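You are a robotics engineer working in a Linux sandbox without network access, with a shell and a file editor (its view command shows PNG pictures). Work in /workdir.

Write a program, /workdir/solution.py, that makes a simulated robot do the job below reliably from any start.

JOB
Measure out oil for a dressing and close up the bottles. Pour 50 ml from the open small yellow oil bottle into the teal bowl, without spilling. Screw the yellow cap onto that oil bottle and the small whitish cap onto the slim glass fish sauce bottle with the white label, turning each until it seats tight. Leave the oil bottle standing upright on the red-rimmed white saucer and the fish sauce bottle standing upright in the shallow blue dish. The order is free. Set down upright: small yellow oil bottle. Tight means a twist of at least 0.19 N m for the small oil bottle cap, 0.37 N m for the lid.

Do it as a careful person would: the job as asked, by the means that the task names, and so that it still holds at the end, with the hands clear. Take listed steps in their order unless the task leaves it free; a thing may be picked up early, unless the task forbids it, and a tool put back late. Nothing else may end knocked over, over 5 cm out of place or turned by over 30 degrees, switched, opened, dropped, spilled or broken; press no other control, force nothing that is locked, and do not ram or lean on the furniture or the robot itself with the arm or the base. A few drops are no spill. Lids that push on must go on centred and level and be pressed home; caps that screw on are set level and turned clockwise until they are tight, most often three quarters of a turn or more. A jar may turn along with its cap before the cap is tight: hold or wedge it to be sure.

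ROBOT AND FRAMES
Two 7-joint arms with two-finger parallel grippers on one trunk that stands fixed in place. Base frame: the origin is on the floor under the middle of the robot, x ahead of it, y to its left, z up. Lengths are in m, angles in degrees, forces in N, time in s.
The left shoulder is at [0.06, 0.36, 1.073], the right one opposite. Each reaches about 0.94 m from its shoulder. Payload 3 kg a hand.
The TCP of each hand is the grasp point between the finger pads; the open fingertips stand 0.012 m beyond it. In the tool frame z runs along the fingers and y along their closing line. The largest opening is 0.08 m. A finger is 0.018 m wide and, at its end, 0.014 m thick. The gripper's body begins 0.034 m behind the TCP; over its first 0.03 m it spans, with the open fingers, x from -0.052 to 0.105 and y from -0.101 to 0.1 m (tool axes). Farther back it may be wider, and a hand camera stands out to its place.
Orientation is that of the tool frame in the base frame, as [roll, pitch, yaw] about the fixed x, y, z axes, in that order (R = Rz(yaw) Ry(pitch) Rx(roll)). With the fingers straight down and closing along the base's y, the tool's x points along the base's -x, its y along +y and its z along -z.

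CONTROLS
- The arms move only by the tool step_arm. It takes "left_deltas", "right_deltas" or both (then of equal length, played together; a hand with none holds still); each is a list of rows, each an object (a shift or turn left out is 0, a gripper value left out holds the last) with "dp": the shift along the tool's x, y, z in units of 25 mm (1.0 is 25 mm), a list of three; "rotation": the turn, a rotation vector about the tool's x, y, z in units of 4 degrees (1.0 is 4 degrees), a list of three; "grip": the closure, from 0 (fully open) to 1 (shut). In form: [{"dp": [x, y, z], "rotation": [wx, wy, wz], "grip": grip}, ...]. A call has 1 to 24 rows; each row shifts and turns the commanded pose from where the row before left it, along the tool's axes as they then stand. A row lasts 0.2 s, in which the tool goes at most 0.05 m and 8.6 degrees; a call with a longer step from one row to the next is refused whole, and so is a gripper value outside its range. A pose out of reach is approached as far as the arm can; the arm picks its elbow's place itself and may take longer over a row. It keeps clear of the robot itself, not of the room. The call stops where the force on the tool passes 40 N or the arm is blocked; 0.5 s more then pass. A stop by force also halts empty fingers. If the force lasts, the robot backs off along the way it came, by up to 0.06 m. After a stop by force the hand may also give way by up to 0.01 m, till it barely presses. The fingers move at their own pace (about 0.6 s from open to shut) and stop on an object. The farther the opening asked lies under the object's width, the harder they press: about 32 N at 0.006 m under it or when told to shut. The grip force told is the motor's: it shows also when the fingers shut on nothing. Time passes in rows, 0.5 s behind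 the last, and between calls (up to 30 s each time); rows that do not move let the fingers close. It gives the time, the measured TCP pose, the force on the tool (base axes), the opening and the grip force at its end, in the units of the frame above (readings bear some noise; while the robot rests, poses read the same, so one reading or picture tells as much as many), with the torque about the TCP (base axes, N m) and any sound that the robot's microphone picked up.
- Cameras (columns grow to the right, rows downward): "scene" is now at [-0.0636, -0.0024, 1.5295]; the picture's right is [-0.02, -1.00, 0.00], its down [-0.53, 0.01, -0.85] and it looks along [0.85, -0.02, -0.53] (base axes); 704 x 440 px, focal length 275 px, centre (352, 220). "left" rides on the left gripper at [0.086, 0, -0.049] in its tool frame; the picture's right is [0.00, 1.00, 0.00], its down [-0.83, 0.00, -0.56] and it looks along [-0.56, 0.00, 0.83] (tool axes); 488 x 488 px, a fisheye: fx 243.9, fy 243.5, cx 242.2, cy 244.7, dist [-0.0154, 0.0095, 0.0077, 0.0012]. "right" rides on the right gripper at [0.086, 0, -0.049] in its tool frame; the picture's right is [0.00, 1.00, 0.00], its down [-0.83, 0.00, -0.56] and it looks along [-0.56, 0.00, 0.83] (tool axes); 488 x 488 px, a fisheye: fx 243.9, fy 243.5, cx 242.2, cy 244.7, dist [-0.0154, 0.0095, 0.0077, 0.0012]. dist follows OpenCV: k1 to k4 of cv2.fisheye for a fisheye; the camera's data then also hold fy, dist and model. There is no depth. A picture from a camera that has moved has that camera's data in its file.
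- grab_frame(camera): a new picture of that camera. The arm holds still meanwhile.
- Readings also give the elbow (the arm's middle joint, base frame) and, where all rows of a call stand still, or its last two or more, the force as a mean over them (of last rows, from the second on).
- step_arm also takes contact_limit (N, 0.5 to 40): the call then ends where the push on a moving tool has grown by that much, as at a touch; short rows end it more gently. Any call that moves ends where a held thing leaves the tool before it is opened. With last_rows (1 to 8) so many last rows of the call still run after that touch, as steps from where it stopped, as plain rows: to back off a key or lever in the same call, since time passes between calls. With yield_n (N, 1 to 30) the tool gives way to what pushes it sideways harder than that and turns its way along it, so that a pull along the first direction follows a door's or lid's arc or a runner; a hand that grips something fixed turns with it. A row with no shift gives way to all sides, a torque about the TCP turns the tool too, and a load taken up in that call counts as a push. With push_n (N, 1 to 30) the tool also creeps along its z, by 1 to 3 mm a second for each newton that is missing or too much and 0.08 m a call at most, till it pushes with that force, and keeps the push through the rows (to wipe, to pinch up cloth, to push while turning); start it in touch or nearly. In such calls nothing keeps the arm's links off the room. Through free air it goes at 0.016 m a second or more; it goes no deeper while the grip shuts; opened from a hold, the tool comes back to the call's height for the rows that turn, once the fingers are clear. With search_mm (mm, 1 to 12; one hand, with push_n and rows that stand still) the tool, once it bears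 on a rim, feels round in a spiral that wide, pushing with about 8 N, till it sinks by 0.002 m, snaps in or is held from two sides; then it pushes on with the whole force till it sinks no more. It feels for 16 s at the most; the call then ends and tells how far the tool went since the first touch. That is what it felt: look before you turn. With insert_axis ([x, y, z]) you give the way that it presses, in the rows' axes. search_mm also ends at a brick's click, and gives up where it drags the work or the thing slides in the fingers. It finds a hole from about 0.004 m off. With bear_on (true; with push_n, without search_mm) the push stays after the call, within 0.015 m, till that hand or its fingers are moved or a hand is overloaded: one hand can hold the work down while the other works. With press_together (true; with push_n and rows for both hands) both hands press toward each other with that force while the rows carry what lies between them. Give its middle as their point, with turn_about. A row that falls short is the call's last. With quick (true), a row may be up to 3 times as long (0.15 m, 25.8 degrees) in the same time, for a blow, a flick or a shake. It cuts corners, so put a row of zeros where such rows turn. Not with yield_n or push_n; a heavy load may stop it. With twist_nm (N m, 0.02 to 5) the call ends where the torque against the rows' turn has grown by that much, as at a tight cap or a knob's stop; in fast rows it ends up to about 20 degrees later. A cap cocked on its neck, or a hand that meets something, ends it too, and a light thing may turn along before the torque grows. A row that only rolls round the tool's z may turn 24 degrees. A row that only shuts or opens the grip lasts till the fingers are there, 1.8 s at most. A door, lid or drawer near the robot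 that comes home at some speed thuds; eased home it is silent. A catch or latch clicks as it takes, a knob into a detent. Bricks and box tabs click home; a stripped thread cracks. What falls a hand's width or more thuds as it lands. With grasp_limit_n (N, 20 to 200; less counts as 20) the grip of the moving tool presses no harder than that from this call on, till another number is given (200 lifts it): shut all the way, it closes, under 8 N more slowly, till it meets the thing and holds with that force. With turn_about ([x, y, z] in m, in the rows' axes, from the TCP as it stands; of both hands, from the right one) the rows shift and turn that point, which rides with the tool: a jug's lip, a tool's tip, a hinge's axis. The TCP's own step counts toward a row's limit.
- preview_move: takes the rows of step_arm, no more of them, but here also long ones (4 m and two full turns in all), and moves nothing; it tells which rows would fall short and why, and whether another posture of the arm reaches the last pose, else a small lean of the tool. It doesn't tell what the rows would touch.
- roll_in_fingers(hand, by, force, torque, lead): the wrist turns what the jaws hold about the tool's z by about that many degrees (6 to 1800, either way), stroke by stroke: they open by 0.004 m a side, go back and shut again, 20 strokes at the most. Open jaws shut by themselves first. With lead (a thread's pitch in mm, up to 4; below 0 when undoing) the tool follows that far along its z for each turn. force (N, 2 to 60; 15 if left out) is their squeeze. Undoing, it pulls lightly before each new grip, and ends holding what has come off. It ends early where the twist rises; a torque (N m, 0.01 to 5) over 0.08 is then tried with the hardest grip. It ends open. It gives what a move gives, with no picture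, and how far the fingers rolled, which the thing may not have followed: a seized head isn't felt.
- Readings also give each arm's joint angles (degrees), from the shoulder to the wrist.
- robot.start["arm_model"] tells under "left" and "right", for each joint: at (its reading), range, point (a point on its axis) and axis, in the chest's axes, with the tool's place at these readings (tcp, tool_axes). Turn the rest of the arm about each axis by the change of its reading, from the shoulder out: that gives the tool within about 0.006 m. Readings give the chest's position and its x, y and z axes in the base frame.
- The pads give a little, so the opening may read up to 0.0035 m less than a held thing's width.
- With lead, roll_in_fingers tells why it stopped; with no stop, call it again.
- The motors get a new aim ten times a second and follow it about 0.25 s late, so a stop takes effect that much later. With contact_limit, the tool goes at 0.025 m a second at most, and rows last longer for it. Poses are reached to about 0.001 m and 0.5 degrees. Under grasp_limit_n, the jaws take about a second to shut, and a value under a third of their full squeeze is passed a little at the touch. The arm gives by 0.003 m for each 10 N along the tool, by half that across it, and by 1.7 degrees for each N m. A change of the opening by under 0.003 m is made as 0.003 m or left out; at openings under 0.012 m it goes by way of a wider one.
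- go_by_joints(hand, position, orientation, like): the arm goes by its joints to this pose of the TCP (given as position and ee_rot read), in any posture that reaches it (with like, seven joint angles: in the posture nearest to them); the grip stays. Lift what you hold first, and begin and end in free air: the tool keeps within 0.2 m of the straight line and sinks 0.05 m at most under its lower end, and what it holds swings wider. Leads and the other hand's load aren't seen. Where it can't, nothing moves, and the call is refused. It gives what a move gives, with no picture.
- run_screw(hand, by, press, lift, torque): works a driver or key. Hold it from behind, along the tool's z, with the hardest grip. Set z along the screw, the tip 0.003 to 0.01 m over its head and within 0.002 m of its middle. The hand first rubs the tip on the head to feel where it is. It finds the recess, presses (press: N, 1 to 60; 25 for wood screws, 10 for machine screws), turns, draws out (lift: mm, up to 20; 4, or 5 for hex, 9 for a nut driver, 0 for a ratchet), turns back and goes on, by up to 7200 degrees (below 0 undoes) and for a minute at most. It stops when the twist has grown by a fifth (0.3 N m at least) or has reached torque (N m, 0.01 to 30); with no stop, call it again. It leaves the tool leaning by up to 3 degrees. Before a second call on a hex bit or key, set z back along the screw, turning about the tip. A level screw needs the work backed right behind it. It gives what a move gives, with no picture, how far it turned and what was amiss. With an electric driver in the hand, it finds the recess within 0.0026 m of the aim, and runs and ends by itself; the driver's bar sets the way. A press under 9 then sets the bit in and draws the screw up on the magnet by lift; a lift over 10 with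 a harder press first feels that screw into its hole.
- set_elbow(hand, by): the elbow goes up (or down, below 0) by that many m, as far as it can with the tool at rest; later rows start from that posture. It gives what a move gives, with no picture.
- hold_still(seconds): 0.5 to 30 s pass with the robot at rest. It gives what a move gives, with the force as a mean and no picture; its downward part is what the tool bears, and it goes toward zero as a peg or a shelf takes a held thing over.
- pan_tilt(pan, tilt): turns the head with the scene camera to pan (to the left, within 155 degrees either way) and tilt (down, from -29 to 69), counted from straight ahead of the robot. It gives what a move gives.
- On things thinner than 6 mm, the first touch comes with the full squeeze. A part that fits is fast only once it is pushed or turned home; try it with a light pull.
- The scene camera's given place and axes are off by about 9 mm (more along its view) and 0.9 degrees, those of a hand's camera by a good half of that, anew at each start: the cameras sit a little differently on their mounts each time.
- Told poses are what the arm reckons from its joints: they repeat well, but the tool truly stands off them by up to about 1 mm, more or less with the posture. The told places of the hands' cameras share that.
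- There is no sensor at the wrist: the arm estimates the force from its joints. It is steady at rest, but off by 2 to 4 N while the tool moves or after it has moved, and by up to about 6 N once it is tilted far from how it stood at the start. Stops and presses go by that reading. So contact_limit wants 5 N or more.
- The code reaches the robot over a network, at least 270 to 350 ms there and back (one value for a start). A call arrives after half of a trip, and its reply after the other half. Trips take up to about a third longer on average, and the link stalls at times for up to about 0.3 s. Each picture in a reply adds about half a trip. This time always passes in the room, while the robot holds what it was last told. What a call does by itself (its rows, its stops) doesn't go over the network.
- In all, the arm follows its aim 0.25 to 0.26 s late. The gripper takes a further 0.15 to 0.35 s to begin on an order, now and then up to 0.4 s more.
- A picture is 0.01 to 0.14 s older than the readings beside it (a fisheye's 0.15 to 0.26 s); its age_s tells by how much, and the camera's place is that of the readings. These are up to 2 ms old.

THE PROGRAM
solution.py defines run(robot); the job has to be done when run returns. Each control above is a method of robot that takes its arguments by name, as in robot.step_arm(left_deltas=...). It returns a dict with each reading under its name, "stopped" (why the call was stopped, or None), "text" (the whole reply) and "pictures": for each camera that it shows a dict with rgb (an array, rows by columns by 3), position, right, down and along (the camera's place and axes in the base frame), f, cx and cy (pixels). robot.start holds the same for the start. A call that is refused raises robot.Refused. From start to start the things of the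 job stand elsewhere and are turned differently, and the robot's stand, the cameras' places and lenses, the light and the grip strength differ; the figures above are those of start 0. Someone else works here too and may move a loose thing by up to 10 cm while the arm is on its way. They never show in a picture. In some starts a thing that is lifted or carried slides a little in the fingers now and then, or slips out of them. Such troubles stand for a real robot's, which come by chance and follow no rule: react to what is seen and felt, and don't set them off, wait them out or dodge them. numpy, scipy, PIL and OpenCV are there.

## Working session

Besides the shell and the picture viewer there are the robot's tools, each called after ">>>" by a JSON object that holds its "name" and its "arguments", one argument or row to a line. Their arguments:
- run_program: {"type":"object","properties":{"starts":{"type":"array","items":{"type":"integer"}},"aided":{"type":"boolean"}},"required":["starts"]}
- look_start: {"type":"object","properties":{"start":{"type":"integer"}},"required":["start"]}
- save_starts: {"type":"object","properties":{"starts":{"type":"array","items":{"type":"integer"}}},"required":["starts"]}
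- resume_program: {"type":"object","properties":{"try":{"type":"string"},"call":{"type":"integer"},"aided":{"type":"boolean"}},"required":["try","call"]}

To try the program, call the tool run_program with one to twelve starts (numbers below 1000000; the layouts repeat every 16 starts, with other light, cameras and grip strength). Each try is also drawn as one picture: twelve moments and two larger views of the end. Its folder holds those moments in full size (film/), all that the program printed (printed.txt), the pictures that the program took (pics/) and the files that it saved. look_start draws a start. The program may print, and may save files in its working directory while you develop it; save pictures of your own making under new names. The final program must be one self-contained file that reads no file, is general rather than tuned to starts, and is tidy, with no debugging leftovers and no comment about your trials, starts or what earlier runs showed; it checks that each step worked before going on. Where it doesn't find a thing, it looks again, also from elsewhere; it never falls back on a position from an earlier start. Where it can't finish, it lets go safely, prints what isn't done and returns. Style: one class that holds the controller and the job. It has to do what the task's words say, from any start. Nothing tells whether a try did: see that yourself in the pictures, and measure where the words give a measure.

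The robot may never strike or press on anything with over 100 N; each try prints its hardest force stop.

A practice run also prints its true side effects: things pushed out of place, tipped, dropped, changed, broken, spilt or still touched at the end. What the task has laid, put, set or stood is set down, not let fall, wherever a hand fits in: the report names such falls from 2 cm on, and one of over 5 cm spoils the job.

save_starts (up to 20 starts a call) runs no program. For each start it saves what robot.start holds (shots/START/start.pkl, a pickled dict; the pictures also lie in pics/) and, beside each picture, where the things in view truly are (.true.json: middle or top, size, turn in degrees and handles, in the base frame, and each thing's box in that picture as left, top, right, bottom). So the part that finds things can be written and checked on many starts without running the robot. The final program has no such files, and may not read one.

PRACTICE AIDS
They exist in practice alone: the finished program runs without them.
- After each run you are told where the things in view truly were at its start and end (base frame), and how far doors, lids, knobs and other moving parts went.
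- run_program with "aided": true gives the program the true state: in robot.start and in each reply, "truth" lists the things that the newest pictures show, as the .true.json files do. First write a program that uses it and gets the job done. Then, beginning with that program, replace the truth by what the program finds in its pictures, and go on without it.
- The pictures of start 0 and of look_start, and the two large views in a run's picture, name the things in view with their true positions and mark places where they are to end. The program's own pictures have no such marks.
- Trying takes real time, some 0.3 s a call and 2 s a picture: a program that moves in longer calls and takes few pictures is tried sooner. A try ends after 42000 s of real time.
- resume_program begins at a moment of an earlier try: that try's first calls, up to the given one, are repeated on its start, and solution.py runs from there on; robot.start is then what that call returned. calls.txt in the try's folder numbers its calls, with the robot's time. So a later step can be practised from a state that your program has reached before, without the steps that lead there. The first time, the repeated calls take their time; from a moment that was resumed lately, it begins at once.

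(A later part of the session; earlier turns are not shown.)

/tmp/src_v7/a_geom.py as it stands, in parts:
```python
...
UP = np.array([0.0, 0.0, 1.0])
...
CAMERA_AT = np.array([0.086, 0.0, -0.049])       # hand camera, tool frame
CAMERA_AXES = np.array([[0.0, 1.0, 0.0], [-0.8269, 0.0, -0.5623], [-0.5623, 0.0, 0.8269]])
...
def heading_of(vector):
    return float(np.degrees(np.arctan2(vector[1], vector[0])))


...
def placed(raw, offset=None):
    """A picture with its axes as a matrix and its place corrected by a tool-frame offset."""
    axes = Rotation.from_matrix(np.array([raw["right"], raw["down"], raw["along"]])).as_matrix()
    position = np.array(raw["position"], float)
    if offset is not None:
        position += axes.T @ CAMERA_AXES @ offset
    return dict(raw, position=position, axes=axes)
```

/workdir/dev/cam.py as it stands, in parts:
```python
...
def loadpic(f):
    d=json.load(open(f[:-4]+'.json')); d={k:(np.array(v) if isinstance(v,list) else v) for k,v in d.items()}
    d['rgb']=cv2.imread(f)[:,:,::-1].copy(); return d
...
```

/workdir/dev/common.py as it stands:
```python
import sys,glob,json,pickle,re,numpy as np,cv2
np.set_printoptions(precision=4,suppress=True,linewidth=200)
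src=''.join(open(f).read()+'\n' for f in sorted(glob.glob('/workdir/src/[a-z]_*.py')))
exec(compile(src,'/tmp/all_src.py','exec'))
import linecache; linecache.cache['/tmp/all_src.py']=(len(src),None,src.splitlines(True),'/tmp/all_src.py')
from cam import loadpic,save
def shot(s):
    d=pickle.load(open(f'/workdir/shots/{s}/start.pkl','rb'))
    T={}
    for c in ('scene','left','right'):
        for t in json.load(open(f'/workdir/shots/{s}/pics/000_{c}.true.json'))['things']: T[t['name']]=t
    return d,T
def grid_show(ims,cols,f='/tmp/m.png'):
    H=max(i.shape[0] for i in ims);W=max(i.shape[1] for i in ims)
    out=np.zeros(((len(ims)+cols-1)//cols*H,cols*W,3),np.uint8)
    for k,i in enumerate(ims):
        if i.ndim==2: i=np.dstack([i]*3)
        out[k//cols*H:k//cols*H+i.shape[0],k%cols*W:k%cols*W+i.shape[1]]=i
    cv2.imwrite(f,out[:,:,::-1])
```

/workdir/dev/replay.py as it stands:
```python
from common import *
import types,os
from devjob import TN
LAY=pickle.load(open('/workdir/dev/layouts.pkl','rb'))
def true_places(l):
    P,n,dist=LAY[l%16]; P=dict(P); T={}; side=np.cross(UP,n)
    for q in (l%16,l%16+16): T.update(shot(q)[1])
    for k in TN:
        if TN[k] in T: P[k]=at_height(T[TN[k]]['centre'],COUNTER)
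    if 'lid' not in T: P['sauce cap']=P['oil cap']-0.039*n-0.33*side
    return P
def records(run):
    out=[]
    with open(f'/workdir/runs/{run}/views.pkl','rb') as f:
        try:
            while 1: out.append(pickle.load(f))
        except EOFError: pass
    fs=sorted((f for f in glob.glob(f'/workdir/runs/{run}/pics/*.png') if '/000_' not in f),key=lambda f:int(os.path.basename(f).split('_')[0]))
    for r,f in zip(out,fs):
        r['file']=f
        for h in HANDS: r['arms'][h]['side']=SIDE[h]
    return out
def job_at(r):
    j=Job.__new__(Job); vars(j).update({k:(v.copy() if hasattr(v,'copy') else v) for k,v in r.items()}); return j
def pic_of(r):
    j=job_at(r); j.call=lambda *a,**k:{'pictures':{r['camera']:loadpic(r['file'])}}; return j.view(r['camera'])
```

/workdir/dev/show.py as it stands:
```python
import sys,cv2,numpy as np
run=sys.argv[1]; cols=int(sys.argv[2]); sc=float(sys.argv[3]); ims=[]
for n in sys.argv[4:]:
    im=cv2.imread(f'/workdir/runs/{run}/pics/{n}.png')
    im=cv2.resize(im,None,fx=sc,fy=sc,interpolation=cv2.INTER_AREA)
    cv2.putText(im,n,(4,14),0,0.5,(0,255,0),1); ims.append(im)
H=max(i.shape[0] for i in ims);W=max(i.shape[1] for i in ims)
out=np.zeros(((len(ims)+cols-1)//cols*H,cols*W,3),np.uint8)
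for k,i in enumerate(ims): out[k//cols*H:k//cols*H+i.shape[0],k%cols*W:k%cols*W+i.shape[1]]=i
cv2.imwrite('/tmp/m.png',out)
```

>>> {"name": "run_program", "arguments": {
  "starts": [704,705,706,707,708,709,710,711,714,715,717,718]
}}

```text
start 704: the program ran to its end; ended at 720 s after 498 calls; force stops 0; side effects: none; picture: runs/047_start704/film.png
truly, at the start (base frame, m): fish sauce bottle middle [0.726, -0.148, 1.004], turned 133.0 degrees; shallow dish middle [0.702, -0.275, 0.935], turned -84.0 degrees; small oil bottle middle [0.784, 0.139, 1.043], turned -130.0 degrees; cheese bowl middle [0.815, -0.03, 0.948], turned -95.0 degrees; saucer middle [0.757, 0.45, 0.927], turned -124.0 degrees
truly, at the end (base frame, m): fish sauce bottle middle [0.706, -0.272, 1.008], turned 109.0 degrees; shallow dish middle [0.702, -0.275, 0.935], turned -84.0 degrees; small oil bottle middle [0.757, 0.452, 1.047], turned -126.0 degrees; cheese bowl middle [0.815, -0.03, 0.948], turned -95.0 degrees; saucer middle [0.757, 0.45, 0.927], turned -124.0 degrees; small oil bottle cap middle [0.757, 0.452, 1.166], turned -162.0 degrees; lid middle [0.706, -0.272, 1.087], turned 100.0 degrees
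truly, parts that move: blender pulse button slides from 0 (shut) to 4 (open) mm: -0 at the start, -0 to -0 on the way, -0 at the end; blender high button slides from 0 (shut) to 4 (open) mm: -0 at the start, -0 to -0 on the way, -0 at the end; blender medium button slides from 0 (shut) to 4 (open) mm: -0 at the start, -0 to -0 on the way, -0 at the end; blender low button slides from 0 (shut) to 4 (open) mm: -0 at the start, -0 to -0 on the way, -0 at the end; blender off button slides from 0 (shut) to 4 (open) mm: -0 at the start, -0 to -0 on the way, -0 at the end; blender rotor turns from 0 (shut) to 360 (open) degrees: -0 at the start, -0 to -0 on the way, -0 at the end; back left burner knob turns from 0 (shut) to 180 (open) degrees: 0 at the start, 0 to 0 on the way, 0 at the end; front left burner knob turns from 0 (shut) to 180 (open) degrees: 0 at the start, 0 to 0 on the way, 0 at the end
About 50 ml of oil are in the bowl.

start 705: the program ran to its end; ended at 705 s after 487 calls; force stops 0; side effects: none; picture: runs/047_start705/film.png
truly, at the start (base frame, m): fish sauce bottle middle [0.623, -0.043, 1.004], turned 110.0 degrees; shallow dish middle [0.687, -0.32, 0.935], turned 140.0 degrees; small oil bottle middle [0.835, 0.169, 1.043], turned 11.0 degrees; cheese bowl middle [0.844, -0.04, 0.948], turned -95.0 degrees; saucer middle [0.843, 0.361, 0.927], turned -127.0 degrees
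truly, at the end (base frame, m): fish sauce bottle middle [0.686, -0.317, 1.008], turned 108.0 degrees; shallow dish middle [0.687, -0.32, 0.935], turned 140.0 degrees; small oil bottle middle [0.844, 0.361, 1.047], turned 2.0 degrees; cheese bowl middle [0.844, -0.04, 0.948], turned -95.0 degrees; saucer middle [0.843, 0.361, 0.927], turned -127.0 degrees; lid middle [0.686, -0.317, 1.087], turned 139.0 degrees; small oil bottle cap middle [0.844, 0.361, 1.166], turned 125.0 degrees
truly, parts that move: igniter button slides from 0 (shut) to 4 (open) mm: -0 at the start, -0 to -0 on the way, -0 at the end; back left burner knob turns from 0 (shut) to 180 (open) degrees: 0 at the start, 0 to 0 on the way, 0 at the end; front left burner knob turns from 0 (shut) to 180 (open) degrees: 0 at the start, 0 to 0 on the way, 0 at the end; oven knob turns from 0 (shut) to 240 (open) degrees: 0 at the start, 0 to 0 on the way, 0 at the end; blender pulse button slides from 0 (shut) to 4 (open) mm: -0 at the start, -0 to -0 on the way, -0 at the end; blender high button slides from 0 (shut) to 4 (open) mm: -0 at the start, -0 to -0 on the way, -0 at the end; blender medium button slides from 0 (shut) to 4 (open) mm: -0 at the start, -0 to -0 on the way, -0 at the end; blender low button slides from 0 (shut) to 4 (open) mm: -0 at the start, -0 to -0 on the way, -0 at the end
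Trouble: the oil cap slipped out of the left hand.
About 49 ml of oil are in the bowl.

start 706: the program ran to its end; ended at 713 s after 471 calls; force stops 0; side effects: none; picture: runs/047_start706/film.png
truly, at the start (base frame, m): fish sauce bottle middle [0.633, -0.029, 1.004], turned 2.0 degrees; shallow dish middle [0.818, -0.28, 0.935], turned 66.0 degrees; small oil bottle middle [0.817, 0.15, 1.043], turned 25.0 degrees; cheese bowl middle [0.802, -0.024, 0.948], turned -131.0 degrees; saucer middle [0.733, 0.398, 0.927], turned 85.0 degrees; small oil bottle cap middle [0.727, 0.217, 0.927], turned -92.0 degrees
truly, at the end (base frame, m): fish sauce bottle middle [0.82, -0.276, 1.008], turned -19.0 degrees; shallow dish middle [0.818, -0.28, 0.935], turned 66.0 degrees; small oil bottle middle [0.734, 0.4, 1.047], turned 21.0 degrees; cheese bowl middle [0.802, -0.024, 0.948], turned -131.0 degrees; saucer middle [0.733, 0.398, 0.927], turned 85.0 degrees; small oil bottle cap middle [0.734, 0.4, 1.166], turned -160.0 degrees
truly, parts that move: back left burner knob turns from 0 (shut) to 180 (open) degrees: 0 at the start, 0 to 0 on the way, 0 at the end; front left burner knob turns from 0 (shut) to 180 (open) degrees: 0 at the start, 0 to 0 on the way, 0 at the end; oven knob turns from 0 (shut) to 240 (open) degrees: 0 at the start, 0 to 0 on the way, 0 at the end; blender pulse button slides from 0 (shut) to 4 (open) mm: -0 at the start, -0 to -0 on the way, -0 at the end
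About 50 ml of oil are in the bowl.

start 707: the program ran to its end; ended at 688 s after 471 calls; force stops 0; side effects: none; picture: runs/047_start707/film.png
truly, at the start (base frame, m): fish sauce bottle middle [0.815, -0.049, 1.004], turned -98.0 degrees; shallow dish middle [0.888, -0.236, 0.935], turned -27.0 degrees; small oil bottle middle [0.687, 0.14, 1.043], turned 96.0 degrees; cheese bowl middle [0.86, 0.06, 0.948], turned -84.0 degrees; saucer middle [0.924, 0.457, 0.927], turned 115.0 degrees
truly, at the end (base frame, m): fish sauce bottle middle [0.891, -0.232, 1.008], turned -131.0 degrees; shallow dish middle [0.888, -0.236, 0.935], turned -27.0 degrees; small oil bottle middle [0.923, 0.459, 1.047], turned 133.0 degrees; cheese bowl middle [0.86, 0.06, 0.948], turned -84.0 degrees; saucer middle [0.924, 0.457, 0.927], turned 115.0 degrees
truly, parts that move: blender pulse button slides from 0 (shut) to 4 (open) mm: -0 at the start, -0 to -0 on the way, -0 at the end; blender high button slides from 0 (shut) to 4 (open) mm: -0 at the start, -0 to -0 on the way, -0 at the end; blender medium button slides from 0 (shut) to 4 (open) mm: -0 at the start, -0 to -0 on the way, -0 at the end; blender low button slides from 0 (shut) to 4 (open) mm: -0 at the start, -0 to -0 on the way, -0 at the end; blender rotor turns from 0 (shut) to 360 (open) degrees: -0 at the start, -0 to -0 on the way, -0 at the end; blender off button slides from 0 (shut) to 4 (open) mm: -0 at the start, -0 to -0 on the way, -0 at the end; igniter button slides from 0 (shut) to 4 (open) mm: -0 at the start, -0 to -0 on the way, -0 at the end; back left burner knob turns from 0 (shut) to 180 (open) degrees: 0 at the start, 0 to 0 on the way, 0 at the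 end
About 48 ml of oil are in the bowl.

start 708: the program ran to its end; ended at 703 s after 471 calls; force stops 0; side effects: none; picture: runs/047_start708/film.png
truly, at the start (base frame, m): fish sauce bottle middle [0.625, -0.229, 1.004], turned -83.0 degrees; shallow dish middle [0.814, -0.202, 0.935], turned 130.0 degrees; small oil bottle middle [0.787, 0.185, 1.043], turned -78.0 degrees; cheese bowl middle [0.807, 0.047, 0.948], turned -86.0 degrees; saucer middle [0.624, 0.559, 0.927], turned 38.0 degrees
truly, at the end (base frame, m): fish sauce bottle middle [0.814, -0.201, 1.008], turned -92.0 degrees; shallow dish middle [0.814, -0.202, 0.935], turned 130.0 degrees; small oil bottle middle [0.622, 0.563, 1.047], turned -91.0 degrees; cheese bowl middle [0.807, 0.047, 0.948], turned -86.0 degrees; saucer middle [0.624, 0.559, 0.927], turned 38.0 degrees; small oil bottle cap middle [0.622, 0.563, 1.166], turned -159.0 degrees
truly, parts that move: igniter button slides from 0 (shut) to 4 (open) mm: -0 at the start, -0 to -0 on the way, -0 at the end; back left burner knob turns from 0 (shut) to 180 (open) degrees: 0 at the start, 0 to 0 on the way, 0 at the end; front left burner knob turns from 0 (shut) to 180 (open) degrees: 0 at the start, 0 to 0 on the way, 0 at the end; blender pulse button slides from 0 (shut) to 4 (open) mm: -0 at the start, -0 to -0 on the way, -0 at the end; blender high button slides from 0 (shut) to 4 (open) mm: -0 at the start, -0 to -0 on the way, -0 at the end; blender medium button slides from 0 (shut) to 4 (open) mm: -0 at the start, -0 to -0 on the way, -0 at the end; blender low button slides from 0 (shut) to 4 (open) mm: -0 at the start, -0 to -0 on the way, -0 at the end; blender off button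 slides from 0 (shut) to 4 (open) mm: -0 at the start, -0 to -0 on the way, -0 at the end
About 50 ml of oil are in the bowl.

start 709: the program ran to its end; ended at 700 s after 471 calls; force stops 0; side effects: none; picture: runs/047_start709/film.png
truly, at the start (base frame, m): fish sauce bottle middle [0.621, -0.296, 1.004], turned 97.0 degrees; shallow dish middle [0.797, -0.278, 0.935], turned -83.0 degrees; small oil bottle middle [0.666, 0.057, 1.043], turned -161.0 degrees; cheese bowl middle [0.836, 0.071, 0.948], turned 0.0 degrees; saucer middle [0.832, 0.481, 0.927], turned -64.0 degrees; lid middle [0.646, -0.16, 0.929], turned -97.0 degrees
truly, at the end (base frame, m): fish sauce bottle middle [0.798, -0.276, 1.008], turned 60.0 degrees; shallow dish middle [0.797, -0.278, 0.935], turned -83.0 degrees; small oil bottle middle [0.833, 0.483, 1.047], turned -162.0 degrees; cheese bowl middle [0.836, 0.071, 0.948], turned 0.0 degrees; saucer middle [0.832, 0.481, 0.927], turned -64.0 degrees; small oil bottle cap middle [0.833, 0.483, 1.166], turned 124.0 degrees
truly, parts that move: blender pulse button slides from 0 (shut) to 4 (open) mm: -0 at the start, -0 to -0 on the way, -0 at the end; blender high button slides from 0 (shut) to 4 (open) mm: -0 at the start, -0 to -0 on the way, -0 at the end; blender medium button slides from 0 (shut) to 4 (open) mm: -0 at the start, -0 to -0 on the way, -0 at the end; blender low button slides from 0 (shut) to 4 (open) mm: -0 at the start, -0 to -0 on the way, -0 at the end; blender off button slides from 0 (shut) to 4 (open) mm: -0 at the start, -0 to -0 on the way, -0 at the end; blender rotor turns from 0 (shut) to 360 (open) degrees: -0 at the start, -0 to -0 on the way, -0 at the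 end; igniter button slides from 0 (shut) to 4 (open) mm: -0 at the start, -0 to -0 on the way, -0 at the end; back left burner knob turns from 0 (shut) to 180 (open) degrees: 0 at the start, 0 to 0 on the way, 0 at the end
About 48 ml of oil are in the bowl.

start 710: the program ran to its end; ended at 721 s after 485 calls; force stops 0; side effects: none; picture: runs/047_start710/film.png
truly, at the start (base frame, m): fish sauce bottle middle [0.632, 0.049, 1.004], turned -89.0 degrees; shallow dish middle [0.783, -0.232, 0.935], turned 146.0 degrees; small oil bottle middle [0.817, 0.132, 1.043], turned -73.0 degrees; cheese bowl middle [0.825, -0.045, 0.948], turned 86.0 degrees; saucer middle [0.797, 0.45, 0.927], turned 89.0 degrees
truly, at the end (base frame, m): fish sauce bottle middle [0.785, -0.227, 1.008], turned -113.0 degrees; shallow dish middle [0.783, -0.232, 0.935], turned 146.0 degrees; small oil bottle middle [0.796, 0.452, 1.047], turned -68.0 degrees; cheese bowl middle [0.825, -0.045, 0.948], turned 86.0 degrees; saucer middle [0.797, 0.45, 0.927], turned 89.0 degrees; small oil bottle cap middle [0.796, 0.452, 1.166], turned -158.0 degrees
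truly, parts that move: igniter button slides from 0 (shut) to 4 (open) mm: -0 at the start, -0 to -0 on the way, -0 at the end; back left burner knob turns from 0 (shut) to 180 (open) degrees: 0 at the start, 0 to 0 on the way, 0 at the end; front left burner knob turns from 0 (shut) to 180 (open) degrees: 0 at the start, 0 to 0 on the way, 0 at the end; blender pulse button slides from 0 (shut) to 4 (open) mm: -0 at the start, -0 to -0 on the way, -0 at the end; blender high button slides from 0 (shut) to 4 (open) mm: -0 at the start, -0 to -0 on the way, -0 at the end; blender medium button slides from 0 (shut) to 4 (open) mm: -0 at the start, -0 to -0 on the way, -0 at the end; blender low button slides from 0 (shut) to 4 (open) mm: -0 at the start, -0 to -0 on the way, -0 at the end; blender off button slides from 0 (shut) to 4 (open) mm: -0 at the start, -0 to -0 on the way, -0 at the end
About 48 ml of oil are in the bowl.

start 711: the program ran to its end; ended at 630 s after 425 calls; force stops 0; side effects: none; picture: runs/047_start711/film.png
truly, at the start (base frame, m): fish sauce bottle middle [0.657, -0.108, 1.004], turned -85.0 degrees; shallow dish middle [0.797, -0.151, 0.935], turned 32.0 degrees; small oil bottle middle [0.603, 0.102, 1.043], turned -62.0 degrees; cheese bowl middle [0.749, 0.055, 0.948], turned -80.0 degrees; saucer middle [0.74, 0.592, 0.927], turned -158.0 degrees; small oil bottle cap middle [0.644, 0.27, 0.927], turned -88.0 degrees
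truly, at the end (base frame, m): fish sauce bottle middle [0.801, -0.149, 1.008], turned -115.0 degrees; shallow dish middle [0.797, -0.151, 0.935], turned 32.0 degrees; small oil bottle middle [0.741, 0.591, 1.047], turned -55.0 degrees; cheese bowl middle [0.749, 0.055, 0.948], turned -80.0 degrees; saucer middle [0.74, 0.592, 0.927], turned -158.0 degrees; small oil bottle cap middle [0.741, 0.591, 1.166], turned -145.0 degrees
truly, parts that move: blender pulse button slides from 0 (shut) to 4 (open) mm: -0 at the start, -0 to -0 on the way, -0 at the end; blender high button slides from 0 (shut) to 4 (open) mm: -0 at the start, -0 to -0 on the way, -0 at the end; blender medium button slides from 0 (shut) to 4 (open) mm: -0 at the start, -0 to -0 on the way, -0 at the end; blender low button slides from 0 (shut) to 4 (open) mm: -0 at the start, -0 to -0 on the way, -0 at the end; blender off button slides from 0 (shut) to 4 (open) mm: -0 at the start, -0 to -0 on the way, -0 at the end; blender rotor turns from 0 (shut) to 360 (open) degrees: -0 at the start, -0 to -0 on the way, -0 at the end; igniter button slides from 0 (shut) to 4 (open) mm: -0 at the start, -0 to -0 on the way, -0 at the end; back left burner knob turns from 0 (shut) to 180 (open) degrees: 0 at the start, 0 to 0 on the way, 0 at the end
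About 48 ml of oil are in the bowl.

start 714: the program ran to its end; ended at 852 s after 558 calls; force stops 0; side effects: none; picture: runs/047_start714/film.png
truly, at the start (base frame, m): fish sauce bottle middle [0.568, 0.352, 1.004], turned -53.0 degrees; shallow dish middle [0.759, 0.218, 0.935], turned -89.0 degrees; small oil bottle middle [0.581, 0.652, 1.043], turned -55.0 degrees; cheese bowl middle [0.721, 0.509, 0.948], turned 35.0 degrees; saucer middle [0.497, 0.948, 0.927], turned -34.0 degrees
truly, at the end (base frame, m): fish sauce bottle middle [0.767, 0.222, 1.008], turned -104.0 degrees; shallow dish middle [0.759, 0.218, 0.935], turned -89.0 degrees; small oil bottle middle [0.496, 0.948, 1.047], turned 4.0 degrees; cheese bowl middle [0.721, 0.509, 0.948], turned 35.0 degrees; saucer middle [0.497, 0.948, 0.927], turned -34.0 degrees; small oil bottle cap middle [0.496, 0.948, 1.166], turned 167.0 degrees
truly, parts that move: back left burner knob turns from 0 (shut) to 180 (open) degrees: 0 at the start, 0 to 0 on the way, 0 at the end; blender medium button slides from 0 (shut) to 4 (open) mm: -0 at the start, -0 to -0 on the way, -0 at the end; blender rotor turns from 0 (shut) to 360 (open) degrees: -0 at the start, -0 to -0 on the way, -0 at the end; blender low button slides from 0 (shut) to 4 (open) mm: -0 at the start, -0 to -0 on the way, -0 at the end; blender off button slides from 0 (shut) to 4 (open) mm: -0 at the start, -0 to -0 on the way, -0 at the end; blender high button slides from 0 (shut) to 4 (open) mm: -0 at the start, -0 to -0 on the way, -0 at the end; blender pulse button slides from 0 (shut) to 4 (open) mm: -0 at the start, -0 to -0 on the way, -0 at the end; igniter button slides from 0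 (shut) to 4 (open) mm: -0 at the start, -0 to -0 on the way, -0 at the end
About 49 ml of oil are in the bowl.

start 715: the program ran to its end; ended at 874 s after 482 calls; force stops 3, the hardest at 50 N; side effects: none; picture: runs/047_start715/film.png
truly, at the start (base frame, m): fish sauce bottle middle [0.509, 0.324, 1.004], turned -96.0 degrees; shallow dish middle [0.798, 0.268, 0.935], turned -128.0 degrees; small oil bottle middle [0.49, 0.625, 1.043], turned -9.0 degrees; cheese bowl middle [0.655, 0.391, 0.948], turned 121.0 degrees; saucer middle [0.49, 0.842, 0.927], turned -64.0 degrees; small oil bottle cap middle [0.385, 0.564, 0.927], turned -50.0 degrees; tall tub lid middle [0.695, 0.708, 1.196], turned -50.0 degrees
truly, at the end (base frame, m): fish sauce bottle middle [0.697, 0.185, 1.004], turned -126.0 degrees; shallow dish middle [0.798, 0.268, 0.935], turned -128.0 degrees; small oil bottle middle [0.353, 0.524, 1.043], turned 32.0 degrees; cheese bowl middle [0.655, 0.391, 0.948], turned 121.0 degrees; saucer middle [0.49, 0.842, 0.927], turned -64.0 degrees; tall tub lid middle [0.695, 0.708, 1.196], turned -50.0 degrees
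truly, parts that move: igniter button slides from 0 (shut) to 4 (open) mm: -0 at the start, -0 to -0 on the way, -0 at the end; back left burner knob turns from 0 (shut) to 180 (open) degrees: 0 at the start, 0 to 0 on the way, 0 at the end; front left burner knob turns from 0 (shut) to 180 (open) degrees: 0 at the start, 0 to 0 on the way, 0 at the end; oven knob turns from 0 (shut) to 240 (open) degrees: 0 at the start, 0 to 0 on the way, 0 at the end
Trouble: the left hand didn't get where it should: stopped in row 3 (left hand): the force on the tool passed its limit at 50 N (the readings are from after the stop); the commanded pose is now the measured one.
Trouble: the left hand didn't get where it should: stopped in row 3 (left hand): the force on the tool passed its limit at 49 N (the readings are from after the stop); the commanded pose is now the measured one.
Trouble: the left hand didn't get where it should: stopped in row 3 (left hand): the force on the tool passed its limit at 48 N (the readings are from after the stop); the commanded pose is now the measured one.
About 49 ml of oil are in the bowl.
Not done: standing the oil bottle on the saucer
Not done: standing the fish sauce bottle on the dish

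start 717: the program ran to its end; ended at 867 s after 522 calls; force stops 0; side effects: none; picture: runs/047_start717/film.png
truly, at the start (base frame, m): fish sauce bottle middle [0.586, -0.214, 1.004], turned 2.0 degrees; shallow dish middle [0.763, -0.315, 0.935], turned 21.0 degrees; small oil bottle middle [0.785, 0.052, 1.043], turned 4.0 degrees; cheese bowl middle [0.69, -0.083, 0.948], turned 154.0 degrees; saucer middle [0.671, 0.412, 0.927], turned 165.0 degrees
truly, at the end (base frame, m): fish sauce bottle middle [0.763, -0.31, 1.008], turned -1.0 degrees; shallow dish middle [0.763, -0.315, 0.935], turned 21.0 degrees; small oil bottle middle [0.672, 0.412, 1.047], turned 5.0 degrees; cheese bowl middle [0.69, -0.083, 0.948], turned 154.0 degrees; saucer middle [0.671, 0.412, 0.927], turned 165.0 degrees; small oil bottle cap middle [0.672, 0.412, 1.166], turned -163.0 degrees; lid middle [0.763, -0.31, 1.087], turned -84.0 degrees
truly, parts that move: blender pulse button slides from 0 (shut) to 4 (open) mm: -0 at the start, -0 to -0 on the way, -0 at the end; blender high button slides from 0 (shut) to 4 (open) mm: -0 at the start, -0 to -0 on the way, -0 at the end; blender medium button slides from 0 (shut) to 4 (open) mm: -0 at the start, -0 to -0 on the way, -0 at the end; blender low button slides from 0 (shut) to 4 (open) mm: -0 at the start, -0 to -0 on the way, -0 at the end; blender off button slides from 0 (shut) to 4 (open) mm: -0 at the start, -0 to -0 on the way, -0 at the end; blender rotor turns from 0 (shut) to 360 (open) degrees: -0 at the start, -0 to -0 on the way, -0 at the end; igniter button slides from 0 (shut) to 4 (open) mm: -0 at the start, -0 to -0 on the way, -0 at the end; back left burner knob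 turns from 0 (shut) to 180 (open) degrees: 0 at the start, 0 to 0 on the way, 0 at the end
About 49 ml of oil are in the bowl.

start 718: the program ran to its end; ended at 775 s after 510 calls; force stops 1, the hardest at 40 N; side effects: none; picture: runs/047_start718/film.png
truly, at the start (base frame, m): fish sauce bottle middle [0.588, -0.081, 1.004], turned -93.0 degrees; shallow dish middle [0.79, -0.104, 0.935], turned 71.0 degrees; small oil bottle middle [0.568, 0.171, 1.043], turned -42.0 degrees; cheese bowl middle [0.771, 0.144, 0.948], turned -83.0 degrees; saucer middle [0.803, 0.613, 0.927], turned 43.0 degrees; lid middle [0.618, -0.011, 0.929], turned -83.0 degrees
truly, at the end (base frame, m): fish sauce bottle middle [0.793, -0.099, 1.008], turned -113.0 degrees; shallow dish middle [0.79, -0.104, 0.935], turned 71.0 degrees; small oil bottle middle [0.799, 0.615, 1.047], turned 20.0 degrees; cheese bowl middle [0.771, 0.144, 0.948], turned -83.0 degrees; saucer middle [0.803, 0.613, 0.927], turned 43.0 degrees; small oil bottle cap middle [0.799, 0.615, 1.166], turned 153.0 degrees
truly, parts that move: blender pulse button slides from 0 (shut) to 4 (open) mm: -0 at the start, -0 to -0 on the way, -0 at the end; blender high button slides from 0 (shut) to 4 (open) mm: -0 at the start, -0 to -0 on the way, -0 at the end; blender medium button slides from 0 (shut) to 4 (open) mm: -0 at the start, -0 to -0 on the way, -0 at the end; blender low button slides from 0 (shut) to 4 (open) mm: -0 at the start, -0 to -0 on the way, -0 at the end; blender rotor turns from 0 (shut) to 360 (open) degrees: -0 at the start, -0 to -0 on the way, -0 at the end; blender off button slides from 0 (shut) to 4 (open) mm: -0 at the start, -0 to -0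 on the way, -0 at the end; igniter button slides from 0 (shut) to 4 (open) mm: -0 at the start, -0 to -0 on the way, -0 at the end; back left burner knob turns from 0 (shut) to 180 (open) degrees: 0 at the start, 0 to 0 on the way, 0 at the end
Trouble: the fish sauce bottle is no longer where it was.
Trouble: the fish sauce bottle is no longer where it was.
Trouble: the right hand didn't get where it should: stopped in row 3 (right hand): the force on the tool passed its limit at 40 N (the readings are from after the stop); the commanded pose is now the measured one.
About 51 ml of oil are in the bowl.
```

```bash
cd /workdir/runs; grep -v "grab_frame$\|step_arm$\|go_by_joints$" 047_start*/calls.txt | head; tail -n 50 047_start715/calls.txt | tr '\n' ';'; ls 047_start715/pics | grep png | tail -n 14 | tr '\n' ' '; ls 047_start715/film
```

```text
433 805.5 s grab_frame;434 807.4 s step_arm;435 807.8 s grab_frame;436 808.4 s grab_frame;437 809.1 s grab_frame;438 811.8 s step_arm;439 812.2 s grab_frame;440 812.8 s grab_frame;441 813.4 s grab_frame;442 815.4 s step_arm;443 817.8 s step_arm;444 818.9 s step_arm;445 822.6 s go_by_joints;446 822.9 s grab_frame;447 823.5 s grab_frame;448 824.1 s grab_frame;449 829.2 s go_by_joints;450 829.6 s grab_frame;451 830.2 s grab_frame;452 830.8 s grab_frame;453 833.5 s step_arm;454 833.9 s grab_frame;455 834.5 s grab_frame;456 835.1 s grab_frame;457 837.0 s step_arm;458 837.4 s grab_frame;459 838.0 s grab_frame;460 838.7 s grab_frame;461 840.7 s step_arm;462 843.2 s step_arm;463 847.1 s go_by_joints;464 847.5 s grab_frame;465 848.1 s grab_frame;466 848.7 s grab_frame;467 854.1 s go_by_joints;468 854.5 s grab_frame;469 855.1 s grab_frame;470 855.7 s grab_frame;471 858.3 s step_arm;472 858.7 s grab_frame;473 859.4 s grab_frame;474 860.0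 s grab_frame;475 862.0 s step_arm;476 862.4 s grab_frame;477 863.1 s grab_frame;478 863.8 s grab_frame;479 865.7 s step_arm;480 869.0 s step_arm;481 870.1 s step_arm;482 874.1 s go_by_joints;492_left.png 493_right.png 497_scene.png 498_left.png 499_right.png 501_scene.png 502_left.png 503_right.png 505_scene.png 506_left.png 507_right.png 509_scene.png 510_left.png 511_right.png 00_0s.png
01_131s.png
02_315s.png
03_425s.png
04_551s.png
05_618s.png
06_669s.png
07_708s.png
08_812s.png
09_834s.png
10_854s.png
11_874s.png
```

View /workdir/runs/047_start715/film.png

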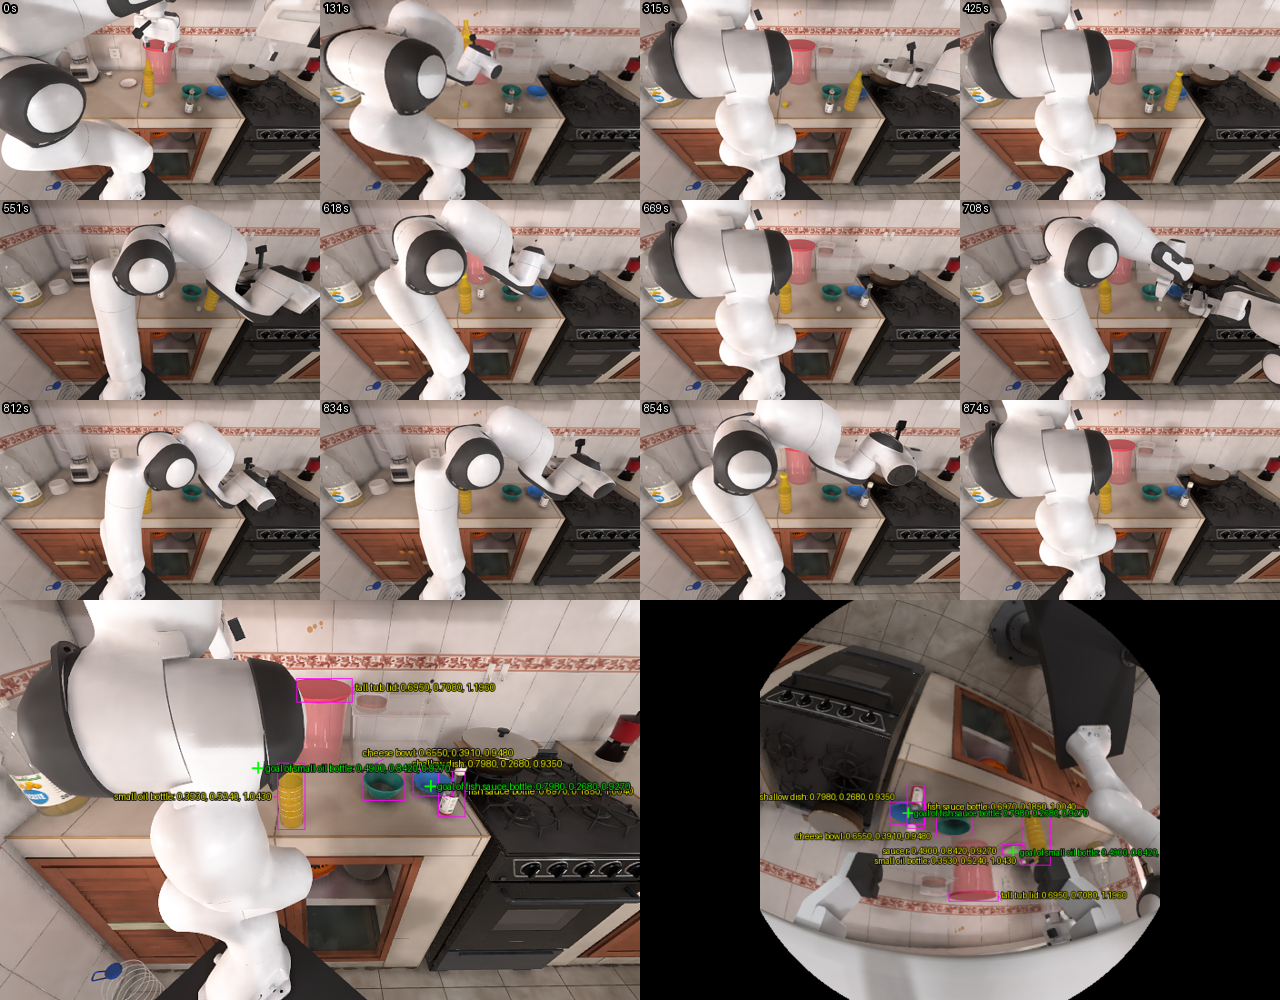

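```bash
cd /workdir/dev; cat > u7.py <<'P'
from replay import *
import collections
rel=collections.defaultdict(list)
for l in range(16):
    P,n,dist=LAY[l]; side=np.cross(UP,n); T={}
    for q in (l,l+16): T.update(shot(q)[1])
    P=true_places(l)
    for k,t in T.items():
        c=np.array(t['centre']); rel[k].append((c@n-dist,(c-P['dish'])@side,(c-P['oil cap'])@side,c[2],*t.get('size',[0,0,0])))
    print(l,'dish depth %.3f  side vs oil cap %.3f; sauce %.3f %.3f; saucer %.3f'%(P['dish']@n-dist,(P['dish']-P['oil cap'])@side,P['sauce']@n-dist,(P['sauce']-P['oil cap'])@side,(P['saucer']-P['oil cap'])@side))
for k,v in rel.items():
    v=np.array(v)
    if 0.8<v[0,3]<1.3 and v[:,2].mean()<-0.2: print(k,len(v),v.min(0)[:4].round(3),v.max(0).round(3))
for run,l,ns in (('047_start715',11,'465_left 469_left 485_left 489_left 506_left 510_left'),):
    P,n,dist=LAY[l]; side=np.cross(UP,n); P=true_places(l)
    for f in sorted(glob.glob(f'/workdir/runs/{run}/pics/*_left.png'))[-12:]:
        p=placed(loadpic(f)); R=p['axes'].T@CAMERA_AXES; tcp=p['position']-R@CAMERA_AT; w=tcp-0.25*R[:,2]
        print(f[-12:],'tcp %.3f %.3f %.3f'%(tcp@n-dist,(tcp-P['oil cap'])@side,tcp[2]),'wrist %.3f %.3f'%(w@n-dist,(w-P['oil cap'])@side),'heading %.0f'%(heading_of(R[:,2])-heading_of(n)))
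P
python u7.py; python show.py 047_start715 3 1 509_scene 511_right 510_left
```

```text
0 dish depth 0.148  side vs oil cap -0.448; sauce 0.160 -0.319; saucer 0.279
1 dish depth 0.108  side vs oil cap -0.488; sauce 0.017 -0.219; saucer 0.205
2 dish depth 0.218  side vs oil cap -0.493; sauce 0.025 -0.249; saucer 0.182
3 dish depth 0.233  side vs oil cap -0.496; sauce 0.180 -0.303; saucer 0.189
4 dish depth 0.225  side vs oil cap -0.443; sauce 0.034 -0.455; saucer 0.330
5 dish depth 0.235  side vs oil cap -0.424; sauce 0.063 -0.464; saucer 0.333
6 dish depth 0.216  side vs oil cap -0.413; sauce 0.053 -0.137; saucer 0.269
7 dish depth 0.244  side vs oil cap -0.426; sauce 0.106 -0.378; saucer 0.319
8 dish depth 0.246  side vs oil cap -0.491; sauce 0.143 -0.310; saucer 0.308
9 dish depth 0.249  side vs oil cap -0.493; sauce 0.074 -0.239; saucer 0.327
10 dish depth 0.090  side vs oil cap -0.496; sauce 0.026 -0.271; saucer 0.236
11 dish depth 0.237  side vs oil cap -0.493; sauce 0.052 -0.263; saucer 0.144
12 dish depth 0.182  side vs oil cap -0.490; sauce 0.133 -0.219; saucer 0.139
13 dish depth 0.202  side vs oil cap -0.443; sauce 0.020 -0.351; saucer 0.279
14 dish depth 0.223  side vs oil cap -0.443; sauce 0.025 -0.395; saucer 0.266
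15 dish depth 0.195  side vs oil cap -0.401; sauce 0.052 -0.145; saucer 0.184
fish sauce bottle 16 [ 0.017 -0.04  -0.464  1.004] [ 0.18   0.275 -0.137  1.004  0.042  0.042  0.168]
shallow dish 16 [ 0.09   0.    -0.496  0.935] [ 0.249  0.    -0.401  0.935  0.136  0.129  0.03 ]
cheese bowl 16 [ 0.117  0.178 -0.306  0.948] [ 0.249  0.403 -0.073  0.948  0.13   0.124  0.056]
lid 11 [ 0.064  0.071 -0.331  0.929] [ 0.074  0.163 -0.329  0.929  0.028  0.028  0.018]
annatto tub lid 1 [ 0.463  0.209 -0.284  1.191] [ 0.463  0.209 -0.284  1.191  0.13   0.13   0.006]
461_left.png tcp 0.129 0.107 1.338 wrist 0.110 0.182 heading -76
465_left.png tcp 0.053 -0.500 1.309 wrist -0.197 -0.500 heading -0
469_left.png tcp 0.099 -0.500 1.240 wrist -0.151 -0.499 heading -0
473_left.png tcp 0.126 -0.500 1.150 wrist -0.124 -0.500 heading -0
480_left.png tcp 0.129 0.107 1.339 wrist 0.111 0.182 heading -76
484_left.png tcp 0.052 -0.500 1.310 wrist -0.198 -0.500 heading -0
488_left.png tcp 0.098 -0.500 1.239 wrist -0.152 -0.500 heading -0
492_left.png tcp 0.127 -0.500 1.150 wrist -0.123 -0.499 heading -0
498_left.png tcp 0.129 0.107 1.340 wrist 0.111 0.181 heading -76
502_left.png tcp 0.053 -0.469 1.309 wrist -0.182 -0.383 heading -20
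506_left.png tcp 0.100 -0.471 1.240 wrist -0.134 -0.384 heading -20
510_left.png tcp 0.131 -0.469 1.149 wrist -0.104 -0.383 heading -20
```

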